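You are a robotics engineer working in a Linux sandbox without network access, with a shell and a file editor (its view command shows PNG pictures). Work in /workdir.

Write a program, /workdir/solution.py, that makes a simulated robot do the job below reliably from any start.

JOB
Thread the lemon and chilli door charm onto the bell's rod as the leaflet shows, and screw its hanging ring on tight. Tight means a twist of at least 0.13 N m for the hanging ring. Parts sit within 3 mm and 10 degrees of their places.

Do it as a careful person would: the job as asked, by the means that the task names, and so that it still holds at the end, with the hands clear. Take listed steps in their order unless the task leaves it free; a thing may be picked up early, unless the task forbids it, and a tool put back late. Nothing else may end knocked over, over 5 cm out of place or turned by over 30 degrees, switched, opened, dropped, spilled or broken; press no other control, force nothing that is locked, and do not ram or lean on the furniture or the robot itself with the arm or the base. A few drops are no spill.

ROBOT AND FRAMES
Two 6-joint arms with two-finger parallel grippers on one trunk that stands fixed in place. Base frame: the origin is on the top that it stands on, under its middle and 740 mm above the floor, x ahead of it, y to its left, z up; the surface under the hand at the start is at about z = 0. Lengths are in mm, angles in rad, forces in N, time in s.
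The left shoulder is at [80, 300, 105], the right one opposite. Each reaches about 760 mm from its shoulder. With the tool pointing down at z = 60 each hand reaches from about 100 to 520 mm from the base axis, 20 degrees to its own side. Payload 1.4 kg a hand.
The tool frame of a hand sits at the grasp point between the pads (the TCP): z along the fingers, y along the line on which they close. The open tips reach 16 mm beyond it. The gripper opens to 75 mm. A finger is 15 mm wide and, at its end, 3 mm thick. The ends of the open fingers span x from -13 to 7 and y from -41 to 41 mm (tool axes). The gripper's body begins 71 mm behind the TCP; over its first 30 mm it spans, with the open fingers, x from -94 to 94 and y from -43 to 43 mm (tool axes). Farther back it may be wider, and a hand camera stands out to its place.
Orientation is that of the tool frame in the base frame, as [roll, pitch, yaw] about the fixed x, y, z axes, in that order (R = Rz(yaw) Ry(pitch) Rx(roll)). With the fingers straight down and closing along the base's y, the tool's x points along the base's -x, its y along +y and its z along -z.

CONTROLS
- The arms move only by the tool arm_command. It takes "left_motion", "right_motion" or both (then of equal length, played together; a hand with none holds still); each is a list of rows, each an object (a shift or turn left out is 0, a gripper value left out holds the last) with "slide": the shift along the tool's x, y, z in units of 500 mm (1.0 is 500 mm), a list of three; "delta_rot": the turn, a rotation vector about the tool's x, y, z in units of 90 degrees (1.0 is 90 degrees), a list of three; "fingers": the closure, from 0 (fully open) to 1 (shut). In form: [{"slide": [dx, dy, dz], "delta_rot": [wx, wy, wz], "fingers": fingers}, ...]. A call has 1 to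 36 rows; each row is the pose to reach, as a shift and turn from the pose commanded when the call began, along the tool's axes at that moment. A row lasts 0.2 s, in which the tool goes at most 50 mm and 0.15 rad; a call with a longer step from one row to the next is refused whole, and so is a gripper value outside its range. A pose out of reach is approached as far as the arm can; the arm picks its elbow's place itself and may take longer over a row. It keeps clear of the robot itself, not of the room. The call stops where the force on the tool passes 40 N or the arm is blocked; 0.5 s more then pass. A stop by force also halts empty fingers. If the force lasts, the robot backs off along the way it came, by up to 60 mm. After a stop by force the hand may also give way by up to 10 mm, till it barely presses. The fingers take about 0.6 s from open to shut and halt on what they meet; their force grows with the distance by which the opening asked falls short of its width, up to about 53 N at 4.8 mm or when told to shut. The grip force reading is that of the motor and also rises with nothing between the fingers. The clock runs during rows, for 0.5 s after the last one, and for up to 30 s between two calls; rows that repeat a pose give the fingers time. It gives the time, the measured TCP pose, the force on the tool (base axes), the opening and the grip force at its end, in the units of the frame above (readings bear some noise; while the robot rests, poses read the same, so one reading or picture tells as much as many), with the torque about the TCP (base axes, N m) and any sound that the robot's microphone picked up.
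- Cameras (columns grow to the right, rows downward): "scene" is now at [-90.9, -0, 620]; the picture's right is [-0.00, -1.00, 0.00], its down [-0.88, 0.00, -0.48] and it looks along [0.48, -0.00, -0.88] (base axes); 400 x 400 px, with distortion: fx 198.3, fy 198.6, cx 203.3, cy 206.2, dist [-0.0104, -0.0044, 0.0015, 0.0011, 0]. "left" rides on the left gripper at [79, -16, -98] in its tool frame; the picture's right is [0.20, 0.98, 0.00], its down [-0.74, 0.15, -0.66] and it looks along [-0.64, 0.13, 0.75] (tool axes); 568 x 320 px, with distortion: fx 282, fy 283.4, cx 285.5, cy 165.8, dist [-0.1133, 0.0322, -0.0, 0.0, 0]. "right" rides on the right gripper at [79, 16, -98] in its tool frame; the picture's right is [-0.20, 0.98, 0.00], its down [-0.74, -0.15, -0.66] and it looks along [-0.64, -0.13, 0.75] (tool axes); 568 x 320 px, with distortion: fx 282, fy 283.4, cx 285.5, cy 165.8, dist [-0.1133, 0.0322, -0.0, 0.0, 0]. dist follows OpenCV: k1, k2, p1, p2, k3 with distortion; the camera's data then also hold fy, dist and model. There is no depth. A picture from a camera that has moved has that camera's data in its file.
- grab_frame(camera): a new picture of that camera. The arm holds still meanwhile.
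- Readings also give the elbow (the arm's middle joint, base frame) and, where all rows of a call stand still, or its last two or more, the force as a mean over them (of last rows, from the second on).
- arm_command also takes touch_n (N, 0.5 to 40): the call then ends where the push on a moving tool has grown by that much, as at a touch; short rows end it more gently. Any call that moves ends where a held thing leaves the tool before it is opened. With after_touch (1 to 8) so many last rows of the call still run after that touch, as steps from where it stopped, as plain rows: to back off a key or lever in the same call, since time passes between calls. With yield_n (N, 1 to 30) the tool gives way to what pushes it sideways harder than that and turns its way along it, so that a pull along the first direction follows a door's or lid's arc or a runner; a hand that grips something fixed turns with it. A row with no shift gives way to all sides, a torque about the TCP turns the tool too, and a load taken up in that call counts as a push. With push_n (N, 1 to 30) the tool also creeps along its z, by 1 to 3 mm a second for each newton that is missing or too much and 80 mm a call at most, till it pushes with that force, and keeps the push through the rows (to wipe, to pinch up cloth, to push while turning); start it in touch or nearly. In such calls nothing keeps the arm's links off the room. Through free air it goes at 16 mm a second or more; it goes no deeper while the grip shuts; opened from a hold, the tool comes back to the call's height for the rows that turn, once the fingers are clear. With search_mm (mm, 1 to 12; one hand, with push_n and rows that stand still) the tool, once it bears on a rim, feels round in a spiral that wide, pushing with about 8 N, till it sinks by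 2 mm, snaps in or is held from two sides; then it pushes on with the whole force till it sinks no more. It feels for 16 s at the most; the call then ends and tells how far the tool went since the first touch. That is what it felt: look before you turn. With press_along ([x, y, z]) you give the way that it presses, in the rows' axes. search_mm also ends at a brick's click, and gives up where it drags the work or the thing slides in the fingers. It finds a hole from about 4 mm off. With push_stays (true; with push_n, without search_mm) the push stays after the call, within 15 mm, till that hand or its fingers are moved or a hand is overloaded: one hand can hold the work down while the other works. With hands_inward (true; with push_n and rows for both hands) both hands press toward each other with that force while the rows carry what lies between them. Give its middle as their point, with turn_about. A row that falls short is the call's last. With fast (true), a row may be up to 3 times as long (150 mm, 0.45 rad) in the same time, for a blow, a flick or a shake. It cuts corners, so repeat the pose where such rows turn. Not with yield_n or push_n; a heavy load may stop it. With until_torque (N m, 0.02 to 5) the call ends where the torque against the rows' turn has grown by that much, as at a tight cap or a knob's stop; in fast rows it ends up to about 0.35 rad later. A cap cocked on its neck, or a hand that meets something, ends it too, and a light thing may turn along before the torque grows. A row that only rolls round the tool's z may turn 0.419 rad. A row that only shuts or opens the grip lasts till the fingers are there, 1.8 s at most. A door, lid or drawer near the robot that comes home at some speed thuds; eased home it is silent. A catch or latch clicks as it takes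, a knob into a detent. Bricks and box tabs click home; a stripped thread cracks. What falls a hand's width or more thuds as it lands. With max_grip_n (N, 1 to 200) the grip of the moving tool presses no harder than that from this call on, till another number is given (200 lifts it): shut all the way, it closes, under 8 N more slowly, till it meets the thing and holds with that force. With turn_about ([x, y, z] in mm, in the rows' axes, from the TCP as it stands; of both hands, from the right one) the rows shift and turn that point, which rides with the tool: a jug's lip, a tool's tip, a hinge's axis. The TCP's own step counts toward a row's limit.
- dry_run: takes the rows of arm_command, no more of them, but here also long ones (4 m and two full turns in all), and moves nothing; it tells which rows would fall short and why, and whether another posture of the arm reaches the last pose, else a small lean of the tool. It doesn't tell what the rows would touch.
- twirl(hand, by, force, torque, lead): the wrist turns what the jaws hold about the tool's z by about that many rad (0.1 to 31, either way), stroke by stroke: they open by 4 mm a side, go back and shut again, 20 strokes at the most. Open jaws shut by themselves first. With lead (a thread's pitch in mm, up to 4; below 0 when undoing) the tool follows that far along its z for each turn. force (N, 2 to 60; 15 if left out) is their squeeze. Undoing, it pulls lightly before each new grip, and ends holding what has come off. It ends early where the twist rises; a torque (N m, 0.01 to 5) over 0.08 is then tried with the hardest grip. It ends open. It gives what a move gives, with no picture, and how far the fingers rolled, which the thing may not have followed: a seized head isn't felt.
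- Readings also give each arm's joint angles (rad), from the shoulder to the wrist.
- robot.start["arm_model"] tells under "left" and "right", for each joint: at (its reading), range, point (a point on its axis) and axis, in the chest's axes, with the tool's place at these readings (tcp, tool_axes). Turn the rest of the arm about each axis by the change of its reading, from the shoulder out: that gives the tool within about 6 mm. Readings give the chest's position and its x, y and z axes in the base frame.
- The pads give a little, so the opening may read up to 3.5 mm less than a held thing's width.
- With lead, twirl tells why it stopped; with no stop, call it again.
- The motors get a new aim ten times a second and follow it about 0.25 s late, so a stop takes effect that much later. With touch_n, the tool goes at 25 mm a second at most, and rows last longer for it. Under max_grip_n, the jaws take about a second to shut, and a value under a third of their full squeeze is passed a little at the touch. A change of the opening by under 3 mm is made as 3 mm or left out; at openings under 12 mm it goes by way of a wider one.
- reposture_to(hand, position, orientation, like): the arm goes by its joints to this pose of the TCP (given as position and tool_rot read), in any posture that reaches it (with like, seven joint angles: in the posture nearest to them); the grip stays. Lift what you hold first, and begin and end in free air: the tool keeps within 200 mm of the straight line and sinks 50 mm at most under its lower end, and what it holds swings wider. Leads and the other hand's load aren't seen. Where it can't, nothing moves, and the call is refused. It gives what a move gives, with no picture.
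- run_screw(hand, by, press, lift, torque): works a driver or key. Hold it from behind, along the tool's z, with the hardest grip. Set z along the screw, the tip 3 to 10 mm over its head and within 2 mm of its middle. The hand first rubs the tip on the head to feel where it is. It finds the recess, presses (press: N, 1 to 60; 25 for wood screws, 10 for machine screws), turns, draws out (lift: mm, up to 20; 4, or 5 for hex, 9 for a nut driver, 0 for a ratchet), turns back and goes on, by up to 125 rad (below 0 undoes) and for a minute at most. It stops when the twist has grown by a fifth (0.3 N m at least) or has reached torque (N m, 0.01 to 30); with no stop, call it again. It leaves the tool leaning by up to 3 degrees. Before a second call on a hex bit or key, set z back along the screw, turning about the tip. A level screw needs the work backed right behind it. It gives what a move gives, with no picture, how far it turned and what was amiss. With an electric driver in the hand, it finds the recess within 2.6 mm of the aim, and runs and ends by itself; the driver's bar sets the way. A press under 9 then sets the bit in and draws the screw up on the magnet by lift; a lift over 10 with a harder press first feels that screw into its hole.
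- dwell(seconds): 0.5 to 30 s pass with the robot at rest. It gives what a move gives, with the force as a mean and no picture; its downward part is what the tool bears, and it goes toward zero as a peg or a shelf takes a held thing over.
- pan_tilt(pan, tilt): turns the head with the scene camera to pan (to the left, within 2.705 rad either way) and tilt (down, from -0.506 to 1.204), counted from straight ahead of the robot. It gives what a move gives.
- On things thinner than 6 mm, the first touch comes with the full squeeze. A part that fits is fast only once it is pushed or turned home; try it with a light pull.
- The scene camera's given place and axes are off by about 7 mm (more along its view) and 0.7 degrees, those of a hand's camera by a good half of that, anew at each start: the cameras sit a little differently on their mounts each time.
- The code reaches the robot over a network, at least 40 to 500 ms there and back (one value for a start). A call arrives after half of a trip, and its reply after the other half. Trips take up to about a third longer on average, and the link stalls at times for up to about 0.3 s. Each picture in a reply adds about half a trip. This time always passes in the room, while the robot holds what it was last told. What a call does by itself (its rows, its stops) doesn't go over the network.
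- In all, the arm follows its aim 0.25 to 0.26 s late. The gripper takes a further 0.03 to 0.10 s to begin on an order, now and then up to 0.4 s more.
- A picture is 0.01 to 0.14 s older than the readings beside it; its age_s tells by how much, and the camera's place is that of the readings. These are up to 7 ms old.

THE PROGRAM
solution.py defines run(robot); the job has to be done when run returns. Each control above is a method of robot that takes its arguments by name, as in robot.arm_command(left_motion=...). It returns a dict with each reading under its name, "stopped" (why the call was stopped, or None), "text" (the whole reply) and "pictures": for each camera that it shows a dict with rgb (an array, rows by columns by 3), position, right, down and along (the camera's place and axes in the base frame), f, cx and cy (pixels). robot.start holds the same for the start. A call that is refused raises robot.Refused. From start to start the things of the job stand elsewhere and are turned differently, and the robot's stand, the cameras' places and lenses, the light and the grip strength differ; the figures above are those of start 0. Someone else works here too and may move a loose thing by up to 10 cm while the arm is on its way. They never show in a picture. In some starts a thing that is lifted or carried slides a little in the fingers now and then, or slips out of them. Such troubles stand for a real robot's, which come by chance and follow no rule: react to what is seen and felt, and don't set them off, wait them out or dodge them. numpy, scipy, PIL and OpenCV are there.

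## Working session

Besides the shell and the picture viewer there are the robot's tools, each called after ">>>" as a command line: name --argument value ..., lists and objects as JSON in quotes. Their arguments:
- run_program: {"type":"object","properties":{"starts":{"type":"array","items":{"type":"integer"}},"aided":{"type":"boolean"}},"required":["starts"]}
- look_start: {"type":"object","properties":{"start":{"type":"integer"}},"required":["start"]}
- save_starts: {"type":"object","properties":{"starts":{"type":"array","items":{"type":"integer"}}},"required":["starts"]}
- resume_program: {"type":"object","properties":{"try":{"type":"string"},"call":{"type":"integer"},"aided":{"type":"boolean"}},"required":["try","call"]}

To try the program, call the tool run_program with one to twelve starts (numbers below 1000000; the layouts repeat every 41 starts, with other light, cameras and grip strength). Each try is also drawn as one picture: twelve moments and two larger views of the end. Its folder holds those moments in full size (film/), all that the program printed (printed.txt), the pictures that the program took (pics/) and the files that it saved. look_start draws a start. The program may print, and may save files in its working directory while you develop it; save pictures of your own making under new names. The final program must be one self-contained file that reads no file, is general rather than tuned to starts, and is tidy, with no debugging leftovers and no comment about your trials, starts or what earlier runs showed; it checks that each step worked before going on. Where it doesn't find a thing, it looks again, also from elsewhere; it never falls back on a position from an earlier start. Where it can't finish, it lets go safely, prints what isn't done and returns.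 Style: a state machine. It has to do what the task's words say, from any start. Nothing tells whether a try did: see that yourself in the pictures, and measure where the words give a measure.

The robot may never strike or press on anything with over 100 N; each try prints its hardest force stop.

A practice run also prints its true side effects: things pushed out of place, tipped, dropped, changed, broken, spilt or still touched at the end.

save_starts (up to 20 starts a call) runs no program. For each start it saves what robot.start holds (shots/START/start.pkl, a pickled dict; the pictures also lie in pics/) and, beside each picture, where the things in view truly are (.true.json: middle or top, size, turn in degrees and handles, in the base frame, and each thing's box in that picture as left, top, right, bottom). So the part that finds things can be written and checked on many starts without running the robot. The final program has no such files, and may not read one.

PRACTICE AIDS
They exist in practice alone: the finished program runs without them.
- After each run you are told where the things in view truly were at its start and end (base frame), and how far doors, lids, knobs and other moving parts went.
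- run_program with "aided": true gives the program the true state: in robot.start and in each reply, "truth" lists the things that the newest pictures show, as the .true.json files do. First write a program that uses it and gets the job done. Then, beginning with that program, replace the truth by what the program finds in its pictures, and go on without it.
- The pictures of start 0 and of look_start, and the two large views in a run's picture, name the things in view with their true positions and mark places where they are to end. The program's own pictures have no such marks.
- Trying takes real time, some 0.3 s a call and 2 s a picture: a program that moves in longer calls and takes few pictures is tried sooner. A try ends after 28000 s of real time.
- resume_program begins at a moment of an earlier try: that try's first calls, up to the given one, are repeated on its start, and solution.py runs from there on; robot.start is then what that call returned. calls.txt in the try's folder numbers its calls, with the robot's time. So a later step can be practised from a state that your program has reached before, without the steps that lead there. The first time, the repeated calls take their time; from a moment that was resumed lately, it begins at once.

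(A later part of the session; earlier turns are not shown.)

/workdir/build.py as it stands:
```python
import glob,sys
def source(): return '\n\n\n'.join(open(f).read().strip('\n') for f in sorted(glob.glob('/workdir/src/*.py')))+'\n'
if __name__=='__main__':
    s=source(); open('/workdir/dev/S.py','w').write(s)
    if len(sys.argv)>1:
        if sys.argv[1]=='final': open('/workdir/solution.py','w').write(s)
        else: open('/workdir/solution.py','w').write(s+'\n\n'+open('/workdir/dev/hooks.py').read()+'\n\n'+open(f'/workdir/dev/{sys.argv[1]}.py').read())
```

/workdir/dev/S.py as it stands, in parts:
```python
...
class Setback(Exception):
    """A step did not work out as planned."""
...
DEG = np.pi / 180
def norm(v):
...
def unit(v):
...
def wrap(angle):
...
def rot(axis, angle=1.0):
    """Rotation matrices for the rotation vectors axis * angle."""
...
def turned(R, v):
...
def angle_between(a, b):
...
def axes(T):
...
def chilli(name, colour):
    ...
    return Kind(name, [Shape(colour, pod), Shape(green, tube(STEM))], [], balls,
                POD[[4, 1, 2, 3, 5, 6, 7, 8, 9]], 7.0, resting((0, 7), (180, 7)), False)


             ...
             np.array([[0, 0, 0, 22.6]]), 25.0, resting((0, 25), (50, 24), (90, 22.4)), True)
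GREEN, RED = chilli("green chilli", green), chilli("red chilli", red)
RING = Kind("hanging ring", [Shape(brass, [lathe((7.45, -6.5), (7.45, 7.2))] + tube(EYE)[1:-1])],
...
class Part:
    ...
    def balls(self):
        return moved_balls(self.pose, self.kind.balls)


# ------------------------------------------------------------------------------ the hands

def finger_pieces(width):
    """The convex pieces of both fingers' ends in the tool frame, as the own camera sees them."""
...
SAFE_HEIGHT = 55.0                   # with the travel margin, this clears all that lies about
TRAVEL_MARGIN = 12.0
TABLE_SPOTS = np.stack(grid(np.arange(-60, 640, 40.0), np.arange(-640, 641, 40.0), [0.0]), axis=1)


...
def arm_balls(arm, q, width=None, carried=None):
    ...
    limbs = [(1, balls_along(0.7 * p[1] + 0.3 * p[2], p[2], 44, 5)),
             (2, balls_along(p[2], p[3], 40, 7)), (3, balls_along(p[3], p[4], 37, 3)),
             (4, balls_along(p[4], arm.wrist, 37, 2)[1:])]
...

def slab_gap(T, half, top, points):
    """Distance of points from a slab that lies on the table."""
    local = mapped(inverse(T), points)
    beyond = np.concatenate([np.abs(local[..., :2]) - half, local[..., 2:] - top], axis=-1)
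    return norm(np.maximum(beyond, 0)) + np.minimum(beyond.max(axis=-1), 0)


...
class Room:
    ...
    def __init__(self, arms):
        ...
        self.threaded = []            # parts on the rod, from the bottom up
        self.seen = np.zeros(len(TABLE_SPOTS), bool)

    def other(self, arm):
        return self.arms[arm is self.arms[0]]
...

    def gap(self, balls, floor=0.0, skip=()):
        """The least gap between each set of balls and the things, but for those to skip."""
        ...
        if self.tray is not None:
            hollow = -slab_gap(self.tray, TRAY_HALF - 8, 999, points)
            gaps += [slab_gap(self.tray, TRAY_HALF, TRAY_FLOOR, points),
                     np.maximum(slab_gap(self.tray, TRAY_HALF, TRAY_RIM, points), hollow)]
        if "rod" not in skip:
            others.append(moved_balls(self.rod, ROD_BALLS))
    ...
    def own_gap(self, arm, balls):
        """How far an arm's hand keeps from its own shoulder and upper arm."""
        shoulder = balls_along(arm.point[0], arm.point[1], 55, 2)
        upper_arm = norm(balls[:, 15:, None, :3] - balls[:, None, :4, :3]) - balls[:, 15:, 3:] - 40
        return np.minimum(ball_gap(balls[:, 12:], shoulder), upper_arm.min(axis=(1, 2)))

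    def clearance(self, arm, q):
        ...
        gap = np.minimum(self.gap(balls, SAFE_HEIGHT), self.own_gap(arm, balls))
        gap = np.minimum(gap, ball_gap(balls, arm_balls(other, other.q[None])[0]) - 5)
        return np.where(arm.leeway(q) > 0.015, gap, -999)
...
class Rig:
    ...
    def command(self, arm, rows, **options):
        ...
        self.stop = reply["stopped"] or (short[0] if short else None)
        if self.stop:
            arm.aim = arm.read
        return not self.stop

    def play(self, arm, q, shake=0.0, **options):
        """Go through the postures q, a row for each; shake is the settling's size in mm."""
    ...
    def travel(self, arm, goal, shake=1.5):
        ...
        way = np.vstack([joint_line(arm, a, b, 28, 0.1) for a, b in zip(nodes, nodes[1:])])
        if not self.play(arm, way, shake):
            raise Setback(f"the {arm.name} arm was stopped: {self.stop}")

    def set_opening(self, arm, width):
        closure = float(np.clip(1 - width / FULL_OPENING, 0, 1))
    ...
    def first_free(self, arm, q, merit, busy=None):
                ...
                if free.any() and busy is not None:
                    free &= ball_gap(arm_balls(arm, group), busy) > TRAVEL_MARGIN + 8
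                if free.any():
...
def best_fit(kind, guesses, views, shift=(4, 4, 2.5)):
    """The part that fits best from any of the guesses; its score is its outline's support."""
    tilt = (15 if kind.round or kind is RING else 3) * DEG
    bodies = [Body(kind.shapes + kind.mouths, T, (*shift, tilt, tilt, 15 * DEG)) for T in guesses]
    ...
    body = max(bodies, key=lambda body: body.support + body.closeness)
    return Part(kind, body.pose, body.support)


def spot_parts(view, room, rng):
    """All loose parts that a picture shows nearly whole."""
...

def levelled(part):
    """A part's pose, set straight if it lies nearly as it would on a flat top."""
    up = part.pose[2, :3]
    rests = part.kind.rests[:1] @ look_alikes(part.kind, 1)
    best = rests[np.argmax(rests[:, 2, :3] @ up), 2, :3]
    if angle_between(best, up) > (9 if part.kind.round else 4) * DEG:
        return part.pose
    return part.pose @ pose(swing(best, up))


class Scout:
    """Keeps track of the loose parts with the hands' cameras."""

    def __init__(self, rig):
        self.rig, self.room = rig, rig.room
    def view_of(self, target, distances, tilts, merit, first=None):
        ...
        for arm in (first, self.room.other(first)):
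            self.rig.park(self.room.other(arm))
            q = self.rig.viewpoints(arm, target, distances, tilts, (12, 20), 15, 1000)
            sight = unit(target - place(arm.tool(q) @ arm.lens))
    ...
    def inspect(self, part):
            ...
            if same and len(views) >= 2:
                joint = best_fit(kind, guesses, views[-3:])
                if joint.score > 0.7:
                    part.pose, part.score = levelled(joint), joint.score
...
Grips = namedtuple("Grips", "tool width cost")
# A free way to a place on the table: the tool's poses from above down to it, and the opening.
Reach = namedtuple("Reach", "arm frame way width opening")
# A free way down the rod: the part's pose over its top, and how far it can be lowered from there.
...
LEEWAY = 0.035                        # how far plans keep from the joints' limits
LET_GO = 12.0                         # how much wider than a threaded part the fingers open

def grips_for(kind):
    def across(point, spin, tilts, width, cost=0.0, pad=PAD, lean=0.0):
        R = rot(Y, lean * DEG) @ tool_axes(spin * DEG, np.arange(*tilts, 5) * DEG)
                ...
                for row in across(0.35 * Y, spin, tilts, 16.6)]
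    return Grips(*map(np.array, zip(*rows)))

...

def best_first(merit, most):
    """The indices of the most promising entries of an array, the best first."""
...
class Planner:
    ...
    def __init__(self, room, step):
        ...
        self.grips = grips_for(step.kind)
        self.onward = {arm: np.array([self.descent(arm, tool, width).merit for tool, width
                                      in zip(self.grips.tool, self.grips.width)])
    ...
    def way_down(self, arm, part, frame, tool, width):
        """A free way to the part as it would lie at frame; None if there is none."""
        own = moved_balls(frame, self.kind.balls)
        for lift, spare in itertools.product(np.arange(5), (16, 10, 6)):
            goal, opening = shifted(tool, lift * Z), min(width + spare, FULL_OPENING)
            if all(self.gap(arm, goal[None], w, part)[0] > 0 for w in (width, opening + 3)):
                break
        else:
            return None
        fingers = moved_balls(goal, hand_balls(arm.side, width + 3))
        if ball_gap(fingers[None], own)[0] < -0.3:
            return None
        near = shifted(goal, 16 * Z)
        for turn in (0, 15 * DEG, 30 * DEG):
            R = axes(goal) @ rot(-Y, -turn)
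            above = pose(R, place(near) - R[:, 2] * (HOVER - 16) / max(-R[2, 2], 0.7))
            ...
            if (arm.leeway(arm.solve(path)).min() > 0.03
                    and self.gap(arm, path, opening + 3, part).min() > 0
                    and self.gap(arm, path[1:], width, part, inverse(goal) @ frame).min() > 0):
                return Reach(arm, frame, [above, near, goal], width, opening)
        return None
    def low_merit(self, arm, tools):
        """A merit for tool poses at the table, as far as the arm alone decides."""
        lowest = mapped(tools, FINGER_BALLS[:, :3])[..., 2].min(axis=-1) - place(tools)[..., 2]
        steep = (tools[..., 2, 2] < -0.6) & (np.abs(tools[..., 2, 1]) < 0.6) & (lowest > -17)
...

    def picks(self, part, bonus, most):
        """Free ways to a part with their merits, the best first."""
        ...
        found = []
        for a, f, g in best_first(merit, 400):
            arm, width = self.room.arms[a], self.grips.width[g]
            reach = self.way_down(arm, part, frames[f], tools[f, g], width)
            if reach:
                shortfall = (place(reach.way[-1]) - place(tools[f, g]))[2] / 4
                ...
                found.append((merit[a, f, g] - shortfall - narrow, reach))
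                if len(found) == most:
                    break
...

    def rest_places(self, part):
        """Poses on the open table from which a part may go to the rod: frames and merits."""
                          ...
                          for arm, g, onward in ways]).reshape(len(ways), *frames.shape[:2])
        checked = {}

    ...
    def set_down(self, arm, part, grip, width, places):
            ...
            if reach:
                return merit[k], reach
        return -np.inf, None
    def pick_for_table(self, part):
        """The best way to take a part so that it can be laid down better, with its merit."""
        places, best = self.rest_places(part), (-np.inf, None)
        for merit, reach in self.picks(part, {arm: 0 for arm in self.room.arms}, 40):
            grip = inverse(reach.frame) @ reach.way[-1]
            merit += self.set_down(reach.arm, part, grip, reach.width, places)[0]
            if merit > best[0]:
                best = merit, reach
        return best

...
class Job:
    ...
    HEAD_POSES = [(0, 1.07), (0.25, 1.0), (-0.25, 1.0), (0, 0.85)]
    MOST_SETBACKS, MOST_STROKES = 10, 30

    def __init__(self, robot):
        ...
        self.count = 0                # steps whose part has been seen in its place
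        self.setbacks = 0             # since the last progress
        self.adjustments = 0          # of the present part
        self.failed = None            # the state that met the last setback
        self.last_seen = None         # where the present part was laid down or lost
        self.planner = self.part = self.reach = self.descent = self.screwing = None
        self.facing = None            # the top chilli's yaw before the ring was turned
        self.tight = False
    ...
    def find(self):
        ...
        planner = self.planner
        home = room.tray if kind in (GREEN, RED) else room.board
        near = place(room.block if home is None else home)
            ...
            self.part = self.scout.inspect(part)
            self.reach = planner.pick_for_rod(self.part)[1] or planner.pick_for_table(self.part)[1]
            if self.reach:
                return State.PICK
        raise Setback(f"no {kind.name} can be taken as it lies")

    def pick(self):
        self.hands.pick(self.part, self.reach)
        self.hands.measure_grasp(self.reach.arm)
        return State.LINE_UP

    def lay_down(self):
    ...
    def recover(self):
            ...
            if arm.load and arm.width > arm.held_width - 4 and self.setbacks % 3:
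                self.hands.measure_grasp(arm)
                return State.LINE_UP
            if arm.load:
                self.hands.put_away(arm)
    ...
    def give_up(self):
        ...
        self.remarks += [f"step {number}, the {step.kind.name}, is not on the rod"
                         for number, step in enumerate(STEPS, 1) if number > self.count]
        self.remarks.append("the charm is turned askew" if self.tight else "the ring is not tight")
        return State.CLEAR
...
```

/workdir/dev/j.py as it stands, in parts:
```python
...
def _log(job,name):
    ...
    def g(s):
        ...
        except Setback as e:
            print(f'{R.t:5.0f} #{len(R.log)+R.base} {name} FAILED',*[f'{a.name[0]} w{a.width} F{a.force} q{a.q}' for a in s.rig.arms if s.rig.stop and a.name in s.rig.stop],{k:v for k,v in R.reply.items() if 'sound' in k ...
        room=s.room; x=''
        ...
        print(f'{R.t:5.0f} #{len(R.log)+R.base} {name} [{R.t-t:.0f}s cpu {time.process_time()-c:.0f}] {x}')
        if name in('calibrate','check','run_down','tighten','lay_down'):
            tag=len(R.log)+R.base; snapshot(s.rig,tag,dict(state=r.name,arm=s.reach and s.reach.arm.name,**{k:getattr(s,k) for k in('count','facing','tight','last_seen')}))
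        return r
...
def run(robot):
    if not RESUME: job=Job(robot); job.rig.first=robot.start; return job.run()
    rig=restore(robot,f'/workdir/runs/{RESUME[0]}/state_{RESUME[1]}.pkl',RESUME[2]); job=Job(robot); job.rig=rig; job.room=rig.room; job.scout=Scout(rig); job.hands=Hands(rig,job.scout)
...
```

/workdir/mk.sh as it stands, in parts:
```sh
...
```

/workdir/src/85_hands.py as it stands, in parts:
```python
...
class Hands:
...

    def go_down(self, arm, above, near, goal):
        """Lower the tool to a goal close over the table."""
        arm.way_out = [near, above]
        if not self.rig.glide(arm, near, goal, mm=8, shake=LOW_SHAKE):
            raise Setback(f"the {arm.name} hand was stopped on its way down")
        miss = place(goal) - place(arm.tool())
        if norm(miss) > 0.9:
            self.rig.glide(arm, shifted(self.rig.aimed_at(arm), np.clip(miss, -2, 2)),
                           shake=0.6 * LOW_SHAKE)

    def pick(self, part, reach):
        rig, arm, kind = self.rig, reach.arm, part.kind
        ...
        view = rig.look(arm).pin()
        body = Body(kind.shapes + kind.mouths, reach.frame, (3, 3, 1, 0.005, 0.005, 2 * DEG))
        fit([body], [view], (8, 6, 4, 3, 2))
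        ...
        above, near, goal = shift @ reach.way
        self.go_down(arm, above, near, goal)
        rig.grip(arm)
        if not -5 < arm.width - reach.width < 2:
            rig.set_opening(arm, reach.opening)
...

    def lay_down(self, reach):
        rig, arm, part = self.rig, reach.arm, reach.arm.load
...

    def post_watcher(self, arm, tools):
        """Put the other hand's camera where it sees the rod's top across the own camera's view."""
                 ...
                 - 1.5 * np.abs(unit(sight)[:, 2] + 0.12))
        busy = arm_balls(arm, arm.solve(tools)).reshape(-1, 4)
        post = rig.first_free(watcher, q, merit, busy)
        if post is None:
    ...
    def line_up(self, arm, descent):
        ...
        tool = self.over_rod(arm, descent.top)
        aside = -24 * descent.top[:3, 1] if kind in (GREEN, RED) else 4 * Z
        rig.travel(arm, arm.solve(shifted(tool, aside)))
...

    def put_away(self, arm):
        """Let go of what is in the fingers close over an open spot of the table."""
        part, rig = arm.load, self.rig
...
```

```bash
cd /workdir/dev; cat ed.py; cat > e1.py <<'E'
from ed import *
f='50_room'
sub(f,'''TRAVEL_MARGIN = 12.0
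''','''TRAVEL_MARGIN = 12.0
ARM_MARGIN = 12.0                    # the robot refuses to bring its arms nearer to each other
''')
sub(f,'''(3, balls_along(p[3], p[4], 37, 3)),''','''(3, balls_along(p[3], p[4], 43, 3)),''')
sub(f,'''        self.seen = np.zeros(len(TABLE_SPOTS), bool)
''','''        self.seen = np.zeros(len(TABLE_SPOTS), bool)
        self.caution = 0.0            # more room round the robot itself, after it refused a move
''')
sub(f,'''def slab_gap(T, half, top, points):
    """Distance of points from a slab that lies on the table."""
    local = mapped(inverse(T), points)
    beyond = np.concatenate([np.abs(local[..., :2]) - half, local[..., 2:] - top], axis=-1)
    return norm(np.maximum(beyond, 0)) + np.minimum(beyond.max(axis=-1), 0)
''','''def corner_gap(a, b):
    """Distance from a square corner, given the distances beyond its two faces."""
    return np.hypot(np.maximum(a, 0), np.maximum(b, 0)) + np.minimum(np.maximum(a, b), 0)


def slab_gap(T, half, top, points, rounding=0.0):
    """Distance of points from a slab that lies on the table."""
    x, y, z = np.moveaxis(mapped(inverse(T), points), -1, 0)
    aside = corner_gap(np.abs(x) - half[0] + rounding, np.abs(y) - half[1] + rounding)
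    return corner_gap(aside - rounding, z - top)
''')
sub(f,'''            hollow = -slab_gap(self.tray, TRAY_HALF - 8, 999, points)
            gaps += [slab_gap(self.tray, TRAY_HALF, TRAY_FLOOR, points),
                     np.maximum(slab_gap(self.tray, TRAY_HALF, TRAY_RIM, points), hollow)]
''','''            hollow = np.minimum(-slab_gap(self.tray, TRAY_HALF - 7, 999, points), z - TRAY_FLOOR)
            gaps.append(np.maximum(slab_gap(self.tray, TRAY_HALF, TRAY_RIM, points, 10), hollow))
''')
sub(f,'''arm.point[1], 55, 2)''','''arm.point[1], 61, 2)''')
sub(f,'''        return np.minimum(ball_gap(balls[:, 12:], shoulder), upper_arm.min(axis=(1, 2)))
''','''        gap = np.minimum(ball_gap(balls[:, 12:], shoulder), upper_arm.min(axis=(1, 2)))
        return gap - self.caution

    def arms_gap(self, balls, others):
        return ball_gap(balls, others.reshape(-1, 4)) - ARM_MARGIN - self.caution
''')
sub(f,'''ball_gap(balls, arm_balls(other, other.q[None])[0]) - 5)''','''self.arms_gap(balls, arm_balls(other, other.q[None])))''')
f='60_rig'
sub(f,'''        if self.stop:
            arm.aim = arm.read
''','''        if self.stop:
            arm.aim = arm.read
        if "would meet" in reply["text"]:
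            self.room.caution = min(self.room.caution + 6, 18)
''')
sub(f,'''        if not self.play(arm, way, shake):
            raise''','''        if not self.play(arm, way, shake):
            passed = np.vstack([nodes[0], way])[:np.argmin(norm(way - arm.q)) + 1]
            arm.way_out = list(arm.tool(passed[:-4:-1]))
            raise''')
sub(f,'''free &= ball_gap(arm_balls(arm, group), busy) > TRAVEL_MARGIN + 8''','''free &= self.room.arms_gap(arm_balls(arm, group), busy) > TRAVEL_MARGIN''')
f='30_shapes'
sub(f,'''                POD[[4, 1, 2, 3, 5, 6, 7, 8, 9]], 7.0, resting((0, 7), (180, 7)), False)''','''                POD[[4, 1, 2, 3, 5, 6, 7, 8, 9]], 7.0,
                resting((0, 7), (-56, 9), (-124, 9), (180, 7)), False)''')
sub(f,'''GREEN, RED = chilli("green chilli", green), chilli("red chilli", red)''','''CHILLIES = GREEN, RED = chilli("green chilli", green), chilli("red chilli", red)''')
sub(f,'''        return moved_balls(self.pose, self.kind.balls)
''','''        return moved_balls(self.pose, self.kind.balls)

    def rest(self):
        """Which of its kind's rests it is nearest to."""
        return int(np.argmax(self.kind.rests[:, 2, :3] @ self.pose[2, :3]))
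''')
f='75_parts'
cut(f,'''    tilt = (15 if kind.round or kind is RING else 3) * DEG''','''    return Part(kind, body.pose, body.support)


def spot''','''    turn = np.array([9, 4, 15] if kind in CHILLIES else [15, 15, 15]) * DEG
    bodies = [Body(kind.shapes + kind.mouths, T, (*shift, *turn), rot(Z, heading(T[:3, 0])))
              for T in guesses]
    for body in bodies:
        fit([body], views, (6, 5, 3, 2, 2))
    body = max(bodies, key=lambda body: body.support + body.closeness
               + 0.12 * (kind in CHILLIES and body.pose[2, 2] > 0.95))
''')
cut(f,'''def levelled(part):''','''class Scout''','''def levelled(part):
    """A part's pose, set straight as far as it lies nearly as it would on a flat top."""
    T = part.pose
    roll = np.arctan2(T[2, 1], T[2, 2])
    if part.kind in CHILLIES and abs(roll) < 22 * DEG:
        T = T @ pose(rot(X, -roll))
    ups = (part.kind.rests[:1] @ look_alikes(part.kind, 1))[:, 2, :3]
    up = ups[np.argmax(ups @ T[2, :3])]
    if angle_between(up, T[2, :3]) > (9 if part.kind.round else 4) * DEG:
        return T
    return T @ pose(swing(up, T[2, :3]))


''')
sub(f,'''                joint = best_fit(kind, guesses, views[-3:])
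''','''                rolled = part.pose @ pose(axes(inverse(kind.rests[part.rest()]) @ kind.rests))
                joint = best_fit(kind, guesses + list(rolled) * (kind in CHILLIES), views[-3:])
''')
f='80_plan'
sub(f,'''LET_GO = 12.0 ''','''MAKESHIFT = 3.0                       # a grip of this cost serves only to move a part on the table
LET_GO = 12.0 ''')
cut(f,'''    def across(point''','''    return Grips(''','''    def across(point, spin, tilts, width, cost=0.0, lean=0.0):
        tilt = np.arange(*tilts, 5 if cost < MAKESHIFT else 10) * DEG
        R = rot(Z, spin * DEG) @ rot(X, lean * DEG) @ tool_axes(0, tilt)
        pad = np.array([-2.0, 0, 4]) if kind is LEMON else PAD
        rows.extend((T, width, cost) for T in pose(R, point - turned(R, pad)))

    rows = []
    if kind is RING:
        for lean in (0, -20, 20, -40, 40):
            across(EYE_MIDDLE, 90, (35, 150), 29.8, abs(lean) / 25, lean)
        for off in (-24, -12, 12, 24):
            across(EYE_MIDDLE, 90 + off, (35, 115), 5.6 + 24.2 * np.cos(off * DEG), abs(off) / 12)
        for off in range(-40, 41, 10):
            across(-1 * Z, 90 + off, (65, 150), 14.9, MAKESHIFT)
        for lean in (-90, 90):
            across(14.6 * Z, 90, (30, 151), 42.2, MAKESHIFT + 0.5, lean)
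    elif kind is LEMON:
        across(0 * Z, 90, (-80, 101), 45.0)
        for lean, width in [(20, 46.0), (45, 48.5), (70, 50.0), (90, 50.0)]:
            across(0 * Z, 90, (30, 151), width, MAKESHIFT + np.sin(2 * lean * DEG), lean)
    elif kind is BEAD:
        across(0 * Z, 90, (-80, 101), 23.0)
        across(0 * Z, 90, (90, 91), 16.0, MAKESHIFT, 90)
    else:
        for spin in (0, 180):
            across(0.35 * Y, spin, (-25, 50), 16.6)
            for lean in range(12, 360, 12):
                across(0.35 * Y, spin, (-20, 45), 17.0, MAKESHIFT, lean)
            for (*middle, radius), lean in itertools.product(POD[[2, 3, 5, 6]], (-12, 0, 12)):
                across(np.array(middle), spin, (-20, 45), 2 * radius, MAKESHIFT + 0.5, lean)
''')
cut(f,'''        self.onward = {arm''','''    def gap(self''','''        self.onward = {arm: np.array([self.descent(arm, tool, width).merit if cost < MAKESHIFT
                                      else -np.inf for tool, width, cost in zip(*self.grips)])
                       for arm in room.arms}

''')
cut(f,'''        own = moved_balls(frame, self.kind.balls)''','''        near = shifted(goal''','''        own = moved_balls(frame, self.kind.balls)
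        goals = shifted(tool, np.arange(5)[:, None] * unit(Z - tool[2, 1] * tool[:3, 1]))
        free = self.gap(arm, goals, width + 5, part) > 0
        if free.any():
            free &= self.gap(arm, goals, width, part) > 0
            free &= ball_gap(moved_balls(goals, hand_balls(arm.side, width + 3)), own) > -0.3
        if not free.any():
            return None
        options = [(lift / 4 + (16 - spare) / 8, lift, spare) for spare in (16, 10, 6) for lift
                   in np.flatnonzero(free & (self.gap(arm, goals, width + spare + 3, part) > 0))]
        cost, lift, spare = min(options + [(4.0, np.argmax(free), 5)])
        goal, opening = goals[lift], min(width + spare, FULL_OPENING)
''')
sub(f,'''                    and self.gap(arm, path, opening + 3, part).min() > 0''','''                    and self.gap(arm, path, opening + 3 * (spare > 5), part).min() > 0''')
sub(f,'''[above, near, goal], width, opening)''','''[above, near, goal], width, opening, cost)''')
sub(f,'''# A free way to a place on the table: the tool's poses from above down to it, and the opening.
Reach = namedtuple("Reach", "arm frame way width opening")''','''# A free way to a part: the tool's poses from above down to it, the opening, and how cramped it is.
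Reach = namedtuple("Reach", "arm frame way width opening cost", defaults=[0.0])''')
sub(f,'''def best_first(merit, most):''','''def uprightness(tools):
    """A merit from 0 down for how the tool is turned at the table; hopeless where too flat."""
    merit = -3 * np.abs(tools[..., 2, 1]) - 2 * ramp(tools[..., 2, 2], -0.9, -0.7)
    steep = (tools[..., 2, 2] < -0.6) & (np.abs(tools[..., 2, 1]) < 0.6) & (tools[..., 2, 0] < 0.55)
    return np.where(steep, merit, -np.inf)


def best_first(merit, most):''')
cut(f,'''        lowest = mapped(tools, FINGER''','''    def picks(''','''        merit = uprightness(tools)
        steep = np.isfinite(merit)
        merit[steep] += ease(arm, arm.solve(tools[steep]))
        return merit

''')
cut(f,'''        for a, f, g in best_first(merit, 400):''','''                if len(found) == most''','''        for a, f, g in best_first(merit, 1500):
            arm, width = self.room.arms[a], self.grips.width[g]
            reach = self.way_down(arm, part, frames[f], tools[f, g], width)
            if reach:
                found.append((merit[a, f, g] - reach.cost, reach))
''')
cut(f,'''    def rest_places(self, part):''','''        checked = {}''','''    def next_rests(self, part):
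        """How the part is to lie next.  A rolled chilli is rolled back one rest at a time."""
        rests = self.kind.rests
        if self.kind in CHILLIES and part.rest() > 0:
            return shifted(rests[part.rest() - 1] @ pose(rot(X, np.array([0, -15]) * DEG)), Z)
        return rests[[0, 2] if self.kind.round else [0]]

    def rest_places(self, part):
        """Poses on the open table from which a part may go on to the rod: frames and merits."""
        spots = self.room.open_spots(part, 62 if self.kind in CHILLIES else 48)
        turns = pose(rot(Z, np.arange(24) * 15 * DEG))[:, None] @ self.next_rests(part)
        poses = shifted(turns.reshape(-1, 4, 4)[None], spots[:, None]).reshape(-1, 4, 4)
        frames = poses[:, None] @ look_alikes(self.kind, 2)
        if self.kind in CHILLIES and part.rest() > 0:
            return frames, np.zeros(len(frames)), lambda k: True
        ways = [(arm, g, onward[g]) for arm, onward in self.onward.items()
                for g in np.flatnonzero(np.isfinite(onward) & (self.grips.cost == 0))]
        merit = np.array([self.low_merit(arm, frames @ self.grips.tool[g]) + onward
                          for arm, g, onward in ways]).reshape(len(ways), *frames.shape[:2])
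''')
cut(f,'''        places, best = self.rest_places(part), (-np.inf, None)''','''            if merit > best[0]''','''        places, best = self.rest_places(part), (-np.inf, None)
        rests = (self.next_rests(part)[:, None] @ look_alikes(self.kind, 2)).reshape(-1, 1, 4, 4)
        at_rest = uprightness(rests @ self.grips.tool).max(axis=0, initial=-8)
        for merit, reach in self.picks(part, dict.fromkeys(self.room.arms, at_rest), 40):
            grip = inverse(reach.frame) @ reach.way[-1]
            merit += max(self.set_down(reach.arm, part, grip, reach.width, places)[0], -15)
''')
sub(f,'''                return merit[k], reach''','''                return merit[k] - reach.cost, reach''')
f='85_hands'
cut(f,'''    def go_down(self''','''    def pick(self''','''    def go_down(self, arm, above, near, goal):
        """Lower the tool to a goal close over the table.  Returns by how much it falls short."""
        arm.way_out = [near, above]
        if not self.rig.glide(arm, near, goal, mm=8, shake=LOW_SHAKE):
            raise Setback(f"the {arm.name} hand was stopped on its way down")
        return place(goal) - place(arm.tool())

''')
sub(f,'''        self.go_down(arm, above, near, goal)
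        rig.grip(arm)
''','''        miss = self.go_down(arm, above, near, goal)
        if miss[2] < -6:
            self.room.forget(part)
            raise Setback(f"the fingers met something on their way to the {kind.name}")
        if norm(miss) > 0.9:
            rig.glide(arm, shifted(rig.aimed_at(arm), np.clip(miss, -2, 2)), shake=0.6 * LOW_SHAKE)
        rig.grip(arm)
''')
sub(f,'''        body = Body(kind.shapes + kind.mouths, reach.frame, (3, 3, 1, 0.005, 0.005, 2 * DEG))''','''        body = Body(kind.shapes + kind.mouths, reach.frame, (3, 3, 1, 0.005, 0.005, 2 * DEG))''')
cut(f,'''    def lay_down(self, reach):''','''    def post_watcher''','''    def headroom(self, arm, tools):
        """How high the lowest spot of the hand and its load is, for each of the tool's poses."""
        balls = moved_balls(tools, np.vstack([moved_balls(arm.grasp, arm.load.kind.balls),
                                              hand_balls(arm.side, arm.width)]))
        return np.min(balls[..., 2] - balls[..., 3], axis=-1)

    def lay_down(self, reach):
        """Bring the held part into light touch with the table, and let go of it."""
        rig, arm, part = self.rig, reach.arm, reach.arm.load
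        rig.park(self.room.other(arm))
        rig.travel(arm, arm.solve(reach.way[0]))
        self.measure_grasp(arm)
        above, near, goal = reach.way
        goal = shifted(goal, -self.headroom(arm, goal) * Z)
        self.go_down(arm, above, near, shifted(goal, -3.5 * Z))
        self.check_load(arm)
        part.pose, arm.load = goal @ arm.grasp, None
        self.room.loose.append(part)
        rig.set_opening(arm, reach.opening)
        rig.withdraw(arm)

    def put_away(self, arm):
        """Lay the held part down on any open spot of the table, as low as the grasp allows."""
        spots = self.room.open_spots(arm.load, 70, unseen=True)
        tools = pose(tool_axes(0, np.arange(-20, 46, 5) * DEG))
        tools = shifted(tools, -self.headroom(arm, tools)[:, None] * Z)
        tool = tools[np.argmin(place(tools @ arm.grasp)[:, 2] + 5 * tools[:, 2, 2])]
        goals = pose(rot(Z, heading(spots - arm.point[0])), spots) @ tool
        above = arm.solve(shifted(goals, (SAFE_HEIGHT + 20) * Z))
        known = cdist(spots, TABLE_SPOTS[self.room.seen]).min(axis=1, initial=1) < 1
        self.rig.park(self.room.other(arm))
        q = self.rig.first_free(arm, above,
                                ease(arm, above) + known - norm(spots - place(arm.tool())) / 400)
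        if q is None:
            raise Setback(f"there is no room to put the {arm.load.kind.name} down")
        way = shifted(arm.tool(q), -np.array([[0], [SAFE_HEIGHT], [SAFE_HEIGHT + 20]]) * Z)
        arm.held_width = arm.width
        self.lay_down(Reach(arm, None, way, arm.width, arm.width + 16))

''')
s=open('../src/85_hands.py').read(); s=s[:s.rindex('\n    def put_away')]; open('../src/85_hands.py','w').write(s)
sub(f,'''.reshape(-1, 4)
        post''','''
        post''')
sub(f,'if kind in (GREEN, RED) else 4 * Z','if kind in CHILLIES else 4 * Z')
f='90_job'
sub(f,'kind in (GREEN, RED) else room.board','kind in CHILLIES else room.board')
sub(f,'''        self.rig.park(self.room.other(arm))
        if reach:''','''        if reach:''')
sub(f,'MOST_SETBACKS, MOST_STROKES = 10, 30','MOST_SETBACKS, MOST_STROKES = 14, 30')
sub(f,'''        self.setbacks = 0
        return State.FIND

''','''        self.setbacks = room.caution = 0
        return State.FIND

''')
sub(f,'''            self.setbacks = 0
        return State.FIND if''','''            self.setbacks = room.caution = 0
        return State.FIND if''')
sub(f,'if number > self.count]','''
                         if number > len(self.room.threaded)]''')
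sub(f,'STEPS, 1) \n','STEPS, 1)\n')
sub(f,'''            self.reach = planner.pick_for_rod(self.part)[1] or planner.pick_for_table(self.part)[1]
            if self.reach:''','''            self.reach = planner.pick_for_rod(self.part)[1]
            self.direct = self.reach is not None
            if not self.direct or self.reach.cost > 3:
                detour = planner.pick_for_table(self.part)[1]
                if not self.direct or detour and detour.cost < 3:
                    self.reach, self.direct = detour, False
            if self.reach:''')
sub(f,'''        self.hands.measure_grasp(self.reach.arm)
        return State.LINE_UP
''','''        self.hands.measure_grasp(self.reach.arm)
        return State.LINE_UP if self.direct else State.LAY_DOWN
''')
sub(f,'''                self.hands.measure_grasp(arm)
                return State.LINE_UP
''','''                self.hands.measure_grasp(arm)
                return State.LINE_UP if self.direct else State.LAY_DOWN
''')
sub(f,'''        self.facing = None ''','''        self.direct = False           # whether the present grip is meant for threading
        self.facing = None ''')
E
python e1.py; cd ..; python build.py; cd dev; nproc; cat > t10.py <<'E'
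from d import *
import sys
def watchable(rig,arm,part,g,d,w):
    room=rig.room; arm.load,arm.grasp,arm.width=part,inverse(g),w; q0=arm.q; tool=d.top@g; arm.q=arm.solve(shifted(tool,-24*d.top[:3,1] if part.kind in CHILLIES else 4*Z)); o=[]
    rig.set_opening=lambda *a:None; rig.travel=lambda a,q,**k:o.append((a,q))
    try:
        Hands(rig,None).post_watcher(arm,shifted(tool,np.linspace(0,-d.depth,3)[:,None]*Z)); a,q=o[0]; tip=mapped(room.rod,ROD_TOP*Z); s=tip-place(a.tool(q)@a.lens)
        r=f"W{abs(wrap(heading(s)-heading(tip-place(tool@arm.lens))))/DEG:.0f}"
    except Setback: r='NO WATCH'
    arm.load,arm.q,arm.width=None,q0,75; return r
def plan(rig,step,c):
    room=rig.room; kind=step.kind
    t=time.time(); P=Planner(room,step); part,(m,r)=max(((p,P.pick_for_rod(p)) for p in c),key=lambda x:x[1][0]); s=f' {kind.name[:1]}'
    for it in range(5):
        if r is not None and r.cost<3: break
        for part in c:
            m2,r2=P.pick_for_table(part)
            if r2: break
        if r2 is None or r and r2.cost>3: break
        r=r2; m,d=P.set_down(r.arm,part,inverse(r.frame)@r.way[-1],r.width,P.rest_places(part)); s+=f' via {r.arm.name[0]} {azt(r.way[-1])} w{r.width:.0f}+{r.opening-r.width:.0f}' if V or r.opening-r.width<9 or abs(r.way[-1][2,1])>.2 or m2<-7 else '+'
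        if d is None: s+=' PUT AWAY'; part.pose=shifted(part.pose,([400,-420*np.sign(-part.pose[1,3]),0]-place(part.pose))*[1,1,0])
        else: part.pose=d.frame; part.pose=levelled(part); s+=f' >{azt(d.way[-1])}'*V
        c=[part]; m,r=P.pick_for_rod(part)
    if r is None: s+=' NO PLAN'
    else:
        g=inverse(r.frame)@r.way[-1]; d=P.descent(r.arm,g,r.width,.01)
        if V or r.opening-r.width<9: s+=f' {r.arm.name[0]} {azt(r.way[-1])} w{r.width:.0f}+{r.opening-r.width:.0f}'
        w=watchable(rig,r.arm,part,g,d,r.width) if d.top is not None else 'LOST'
        if w[0]!='W' or not 45<int(w[1:])<135: s+=' '+w
    return part,s+f' [{time.time()-t:.0f}s]'*(time.time()-t>40)
V=0
if __name__=='__main__':
  for k in map(int,sys.argv[1:]):
    rig=truth_room(k); room=rig.room; s=f'{k}:'
    for step in STEPS:
        c=[p for p in room.loose if p.kind is step.kind]; on=Part(step.kind,room.on_rod(step.seat,step.yaw or 0))
        if c: part,x=plan(rig,step,c); s+=x; room.loose.remove(part)
        room.threaded.append(on)
    print(s,flush=True)
E
export OMP_NUM_THREADS=1 OPENBLAS_NUM_THREADS=1; time (echo 34 35 14 0 | xargs -n1 -P4 python t10.py)
```

```text
def sub(f,a,b,n=1):
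    f='/workdir/src/'+f; s=open(f).read(); assert s.count(a)>=1,(f,a); assert n!=1 or s.count(a)==1,(f,a,s.count(a)); open(f,'w').write(s.replace(a,b))
def cut(f,a,b,new):
    """replace from marker a up to (not including) marker b (None = end)"""
    f='/workdir/src/'+f; s=open(f).read(); assert s.count(a)==1,(f,a,s.count(a)); i=s.index(a); j=len(s) if b is None else s.index(b,i+1); open(f,'w').write(s[:i]+new+s[j:])
2Traceback (most recent call last):
  File "/workdir/dev/e1.py", line 3, in <module>
    sub(f,'''TRAVEL_MARGIN = 12.0
    ~~~^^^^^^^^^^^^^^^^^^^^^^^^^^
    ''','''TRAVEL_MARGIN = 12.0
    ^^^^^^^^^^^^^^^^^^^^^^^^^^^
    ARM_MARGIN = 12.0                    # the robot refuses to bring its arms nearer to each other
    ^^^^^^^^^^^^^^^^^^^^^^^^^^^^^^^^^^^^^^^^^^^^^^^^^^^^^^^^^^^^^^^^^^^^^^^^^^^^^^^^^^^^^^^^^^^^^^^
    ''')
    ^^^^
  File "/workdir/dev/ed.py", line 2, in sub
    f='/workdir/src/'+f; s=open(f).read(); assert s.count(a)>=1,(f,a); assert n!=1 or s.count(a)==1,(f,a,s.count(a)); open(f,'w').write(s.replace(a,b))
                           ~~~~^^^
FileNotFoundError: [Errno 2] No such file or directory: '/workdir/src/50_room'
Traceback (most recent call last):
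  File "/workdir/dev/t10.py", line 37, in <module>
    if c: part,x=plan(rig,step,c); s+=x; room.loose.remove(part)
                 ~~~~^^^^^^^^^^^^
  File "/workdir/dev/t10.py", line 15, in plan
    if r is not None and r.cost<3: break
                         ^^^^^^
AttributeError: 'Reach' object has no attribute 'cost'. Did you mean: 'count'?
Traceback (most recent call last):
  File "/workdir/dev/t10.py", line 37, in <module>
    if c: part,x=plan(rig,step,c); s+=x; room.loose.remove(part)
                 ~~~~^^^^^^^^^^^^
  File "/workdir/dev/t10.py", line 15, in plan
    if r is not None and r.cost<3: break
                         ^^^^^^
AttributeError: 'Reach' object has no attribute 'cost'. Did you mean: 'count'?
Traceback (most recent call last):
  File "/workdir/dev/t10.py", line 37, in <module>
    if c: part,x=plan(rig,step,c); s+=x; room.loose.remove(part)
                 ~~~~^^^^^^^^^^^^
  File "/workdir/dev/t10.py", line 15, in plan
    if r is not None and r.cost<3: break
                         ^^^^^^
AttributeError: 'Reach' object has no attribute 'cost'. Did you mean: 'count'?
Traceback (most recent call last):
  File "/workdir/dev/t10.py", line 37, in <module>
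    if c: part,x=plan(rig,step,c); s+=x; room.loose.remove(part)
                 ~~~~^^^^^^^^^^^^
  File "/workdir/dev/t10.py", line 15, in plan
    if r is not None and r.cost<3: break
                         ^^^^^^
AttributeError: 'Reach' object has no attribute 'cost'. Did you mean: 'count'?

real	0m10.920s
user	0m18.819s
sys	0m0.370s
```

```bash
cd /workdir; cp -r src src_bak6; cd dev; sed -i "s#f='/workdir/src/'+f;#f='/workdir/src/'+f.replace('.py','')+'.py';#" ed.py; python e1.py 2>&1 | tail -5 | cut -c1-300 && cd .. && python build.py && cd dev && export OMP_NUM_THREADS=1 OPENBLAS_NUM_THREADS=1 && time (echo 34 35 14 0 | xargs -n2 -P2 python t10.py 2>&1 | tail -12)
```

```text
14: c l NO PLAN g r+ g+ r+ g h
34: c l g+ r+ g+ r+ g h
0: c l g r g r+ g h via l az-1 t20 r0 w42+16 PUT AWAY
35: c l g r g via l az-72 t20 r0 w17+6 r+ g l az-82 t30 r0 w17+5 h
real	0m59.571s
user	1m47.830s
sys	0m0.461s
```

```bash
cd /workdir/dev; export OMP_NUM_THREADS=1 OPENBLAS_NUM_THREADS=1; python - <<'E'
from why import *
rig=truth_room(14); room=rig.room; p=[p for p in room.loose if p.kind is LEMON][0]; print(mapped(inverse(room.leaflet),place(p.pose)), th(truth(14),'charm leaflet'))
P=Planner(room,STEPS[1]); why(P,p)
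for az in (-120,-105,-90,-75,-60,-45,60,90,120):
    print(az,[culprit(room,room.arms[0],pose(tool_axes(az*DEG,t*DEG),place(p.pose)+6*Z)[None],54,p) if room.arms[0].leeway(room.arms[0].solve(pose(tool_axes(az*DEG,t*DEG),place(p.pose))))>.03 else None for t in(-20,0,20,40)])
E
```

```text
[-236.37  -85.73   22.  ] [{'name': 'charm leaflet', 'centre': [594.0, 68.0, 133.0], 'size': [420.0, 193.0, 265.0], 'yaw': -85.0, 'tilt': 0, 'foot_top_z': [0.0, 265.0], 'box': [-10, 101, 234, 342]}]
150 candidates 0 ok
    left az-29 t28 r-3 48.5 {}
    left az-242 t-20 r6 50.0 {}
    left az-247 t-25 r8 50.0 {}
    left az-252 t-15 r-11 50.0 {}
-120 [{'leaf': -16.5}, {'leaf': -18.8}, None, None]
-105 [{'leaf': -21.4}, {'leaf': -19.1}, {'leaf': -17.4}, None]
-90 [{'leaf': -39.0}, {'leaf': -25.7}, {'leaf': -20.1}, {'leaf': -12.8}]
-75 [{'leaf': -61.6}, {'leaf': -42.4}, {'leaf': -25.2}, {'leaf': -12.8}]
-60 [None, {'leaf': -58.3}, {'leaf': -35.7}, {'leaf': -10.2}]
-45 [None, {'leaf': -48.6, 'wall': -1.5}, {'leaf': -21.6}, {}]
60 [None, {'leaf': -20.2}, {'leaf': -20.4}, {'leaf': -15.7}]
90 [{}, {'leaf': -0.5}, {'leaf': -18.5}, {'leaf': -30.4}]
120 [{}, {'leaf': -15.9}, None, None]
```

```bash
cd /workdir/dev; export OMP_NUM_THREADS=1 OPENBLAS_NUM_THREADS=1; python - <<'E'
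from ed import *
cut('80_plan','''        near = shifted(goal, 16 * Z)''','''                return Reach(arm, frame, [above''','''        near, carried = shifted(goal, 16 * Z), inverse(goal) @ frame
        snug = min(0, self.room.gap(own[None] + [0, 0, 8, 0], skip=[part])[0] - 3)
        for turn, back in itertools.product(np.array([0, 15, 30]) * DEG, (1, 0)):
            R = axes(goal) @ rot(Y, turn)
            way_up = -R[:, 2] * [back, back, 1] / max(-R[2, 2], 0.7)
            above = pose(R, place(near) + (HOVER - 16) * way_up)
            path = np.concatenate([straight_line(goal, near, 8.1, 1),
                                   straight_line(near, above, 15, 0.15)])
            if (arm.leeway(arm.solve(path)).min() > 0.03
                    and self.gap(arm, path, opening + 3 * (spare > 5), part).min() > 0
                    and self.gap(arm, path[1:], width, part, carried).min() > snug):
''')
E
cd ..; python build.py; cd dev; cat > t11.py <<'E'
import t10
from t10 import *
t10.V=1
for r in (-45,-68,-125,180):
    rig=truth_room(23); room=rig.room; p=Part(GREEN,pose(rot(Z,2.1)@rot(X,r*DEG),[410,-243,7 if r==180 else 9])); room.loose.append(p)
    room.threaded=[Part(t.kind,room.on_rod(t.seat,0)) for t in STEPS[:2]]; print(r,plan(rig,STEPS[2],[p])[1])
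E
python t11.py; time (seq 0 40 | xargs -n3 -P2 timeout 500 python t10.py > t10.out 2>&1 &) ; sleep 500; cat t10.out
```

```text
-45  g via r az-60 t-0 r21 w17+10 >az90 t-0 r-9 r az90 t40 r-0 w17+16
-68  g via r az-60 t-0 r20 w17+10 >az-255 t-0 r-33 r az-255 t40 r-0 w17+16
-125  g via r az-60 t-0 r29 w17+5 >az60 t-0 r-25 via r az-120 t-10 r-23 w17+10 >az-75 t-10 r33 r az-255 t40 r-0 w17+16
180  g via r az-60 t0 r12 w17+16 >az30 t-0 r-29 via r az30 t20 r-5 w17+16 PUT AWAY via r az30 t20 r-5 w17+16 PUT AWAY via r az30 t20 r-5 w17+16 PUT AWAY via r az30 t20 r-5 w17+16 PUT AWAY NO PLAN
3: c l g r+ g+ r+ g+ h
0: c l g r g r+ g h via l az-1 t20 r0 w42+16 PUT AWAY
4: c l g r+ g+ r+ g h
1: c l g r+ g r+ g+ h
5: c l g r+ g r+ g+ h
2: c l g r+ g+ r+ g+ h
6: c l g via r az-10 t-0 r0 w17+6 r+ g+ r+ g+ h via l az-70 t-10 r7 w42+10
9: c l g r+ g+ r+ g h via l az6 t30 r-3 w42+16
7: c l g r+ g+ r+ g+ h via l az-130 t-26 r-17 w15+16
10: c l g r g W136 r+ g+ h
8: c g r g r+ g+ h
11: c l g r+ g r+ g+ h
12: c l g r g+ r+ g+ h
13: c l g r g r+ g h
15: c l g r+ g+ r+ g+ h via r az-201 t28 r-27 w15+5 PUT AWAY
16: l g r+ g+ r+ g+ h
14: c l+ g r+ g+ r+ g h
18: c l g r g r g h NO PLAN
17: c l g r+ g+ r+ g h
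19: c l g r+ g+ r+ g+ h
21: c l g+ r+ g+ r+ g+ h via l az-135 t-3 r-19 w15+5
20: l g r+ g+ r+ g+ h+
22: c l g+ r+ g+ r+ g h
24: l g r+ g r+ g+ h
23: l g+ r+ g+ r+ g+ h+
25: c l g r+ g r+ g h+
27: c g+ r+ g+ r+ g h
26: c l g+ r+ g+ r+ g h
28: c l g r+ g+ r+ g h+
30: c l g r g r+ g+ h
29: c l g+ r+ g+ r+ g h
31: c l g r+ g+ r+ g h NO PLAN
33: c l g r+ g+ r+ g h+
32: l g+ r+ g+ r+ g+ h
34: c l g+ r+ g+ r+ g h
35: c l g r g l az-82 t25 r0 w17+5 r+ g l az-82 t30 r0 w17+5 h
36: c l g r+ g+ r+ g+ h
37: c l g r g r+ g h
39: c l g r g r+ g+ h
38: c l g r+ g+ r+ g h
40: c l g r+ g+ r+ g+ h
real	0m0.000s
user	0m0.000s
sys	0m0.000s
```

```bash
cd /workdir/dev; export OMP_NUM_THREADS=1 OPENBLAS_NUM_THREADS=1; python - <<'E'
from ed import *
cut('30_shapes','''    def rest(self):''','''

# -----''','''    def roll(self):
        """How far a chilli is rolled about its length; 0 if it lies about right side up."""
        roll = np.arctan2(self.pose[2, 1], self.pose[2, 2])
        return roll if self.kind in CHILLIES and abs(roll) > 22 * DEG else 0.0
''')
sub('75_parts','''    roll = np.arctan2(T[2, 1], T[2, 2])
    if part.kind in CHILLIES and abs(roll) < 22 * DEG:
        T = T @ pose(rot(X, -roll))''','''    if part.kind in CHILLIES and not part.roll():
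        T = T @ pose(rot(X, -np.arctan2(T[2, 1], T[2, 2])))''')
sub('75_parts','pose(axes(inverse(kind.rests[part.rest()]) @ kind.rests))','pose(rot(X, -part.roll()) @ axes(kind.rests))')
cut('80_plan','''        """How the part is to lie next.''','''    def rest_places''','''        """How the part may lie next.  A rolled chilli is rolled back as far as one grip allows."""
        if part.roll():
            roll = wrap(part.roll() + 30 * DEG) - 30 * DEG
            rolls = np.sign(roll) * np.maximum(abs(roll) - np.array([65, 55, 45]) * DEG, 0)
            return pose(rot(X, rolls), 9 * Z)
        return self.kind.rests[[0, 2] if self.kind.round else [0]]

''')
sub('80_plan','''        if self.kind in CHILLIES and part.rest() > 0:
            return frames, np.zeros(len(frames)), lambda k: True''','''        if part.roll():
            return frames, -3 * angle_between(poses[:, 2, :3], Z), lambda k: True''')
sub('80_plan','places)[0], -15)','places)[0], -25)')
s=open('j.py').read()
s=s.replace("job.rig.first=robot.start; return job.run()","job.rig.first=robot.start; exec(open('/workdir/dev/x.py').read() if os.path.exists('/workdir/dev/x.py') else '',dict(globals(),job=job)); return job.run()")
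s=s.replace("SC=[]\n","""SC=[]
_bf=best_fit
def best_fit(kind,guesses,views,*a):
    p=_bf(kind,guesses,views,*a)
    if len(views)>1 and (kind is RING or p.score<.75 or p.roll()): sheet([draw(v,[(kind.shapes,p.pose)],p.balls()[:,:3].mean(0),55 if kind in CHILLIES else 40,280) for v in views[-2:]],f'insp {p.score:.2f}')
    return p
""")
s=s.replace("""            print(f'{R.t:5.0f} #{len(R.log)+R.base} {name} FAILED'""","""            if name=='find': snapshot(s.rig,len(R.log)+R.base,dict(state='FIND',arm=s.reach and s.reach.arm.name,**{k:getattr(s,k) for k in('count','facing','tight','last_seen')}))
            print(f'{R.t:5.0f} #{len(R.log)+R.base} {name} FAILED'""").replace("'tighten','lay_down'):","'tighten','lay_down','find'):").replace("dict(state=r.name,arm=s.reach","dict(state='FIND' if name=='find' else r.name,arm=s.reach")
open('j.py','w').write(s)
E
cat > x.py <<'E'
job.count=7; job.MOST_SETBACKS=4
def lu():
    a=job.reach.arm; d=job.planner.descent(a,inverse(a.grasp),job.reach.width,.01)
    return State.LAY_DOWN if d.top is None else State.DONE
job.line_up=lu
E
cd ..; ./mk.sh; cd dev; python t11.py
```

```text
-45  g via r az-60 t-0 r21 w17+10 >az60 t0 r-24 r az60 t40 r0 w17+16
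-68  g via r az-60 t-0 r20 w17+10 >az60 t-0 r-25 via r az-120 t-10 r-23 w17+6 >az-105 t-10 r0 r az75 t40 r0 w17+16
-125  g via r az-60 t-0 r17 w17+16 >az30 t-0 r-28 via r az30 t10 r20 w17+6 >az30 t10 r-25 via r az30 t-0 r11 w17+16 >az60 t-0 r-24 r az60 t40 r0 w17+16
180  g via r az-60 t0 r12 w17+16 >az-255 t-0 r-33 via r az-255 t-10 r3 w17+16 PUT AWAY via r az-75 t10 r-15 w17+16 >az-75 t10 r30 via r az-75 t10 r-18 w17+10 >az-75 t10 r27 via r az-255 t-10 r21 w17+6 >az30 t-10 r-24 r az30 t40 r-0 w17+16
```

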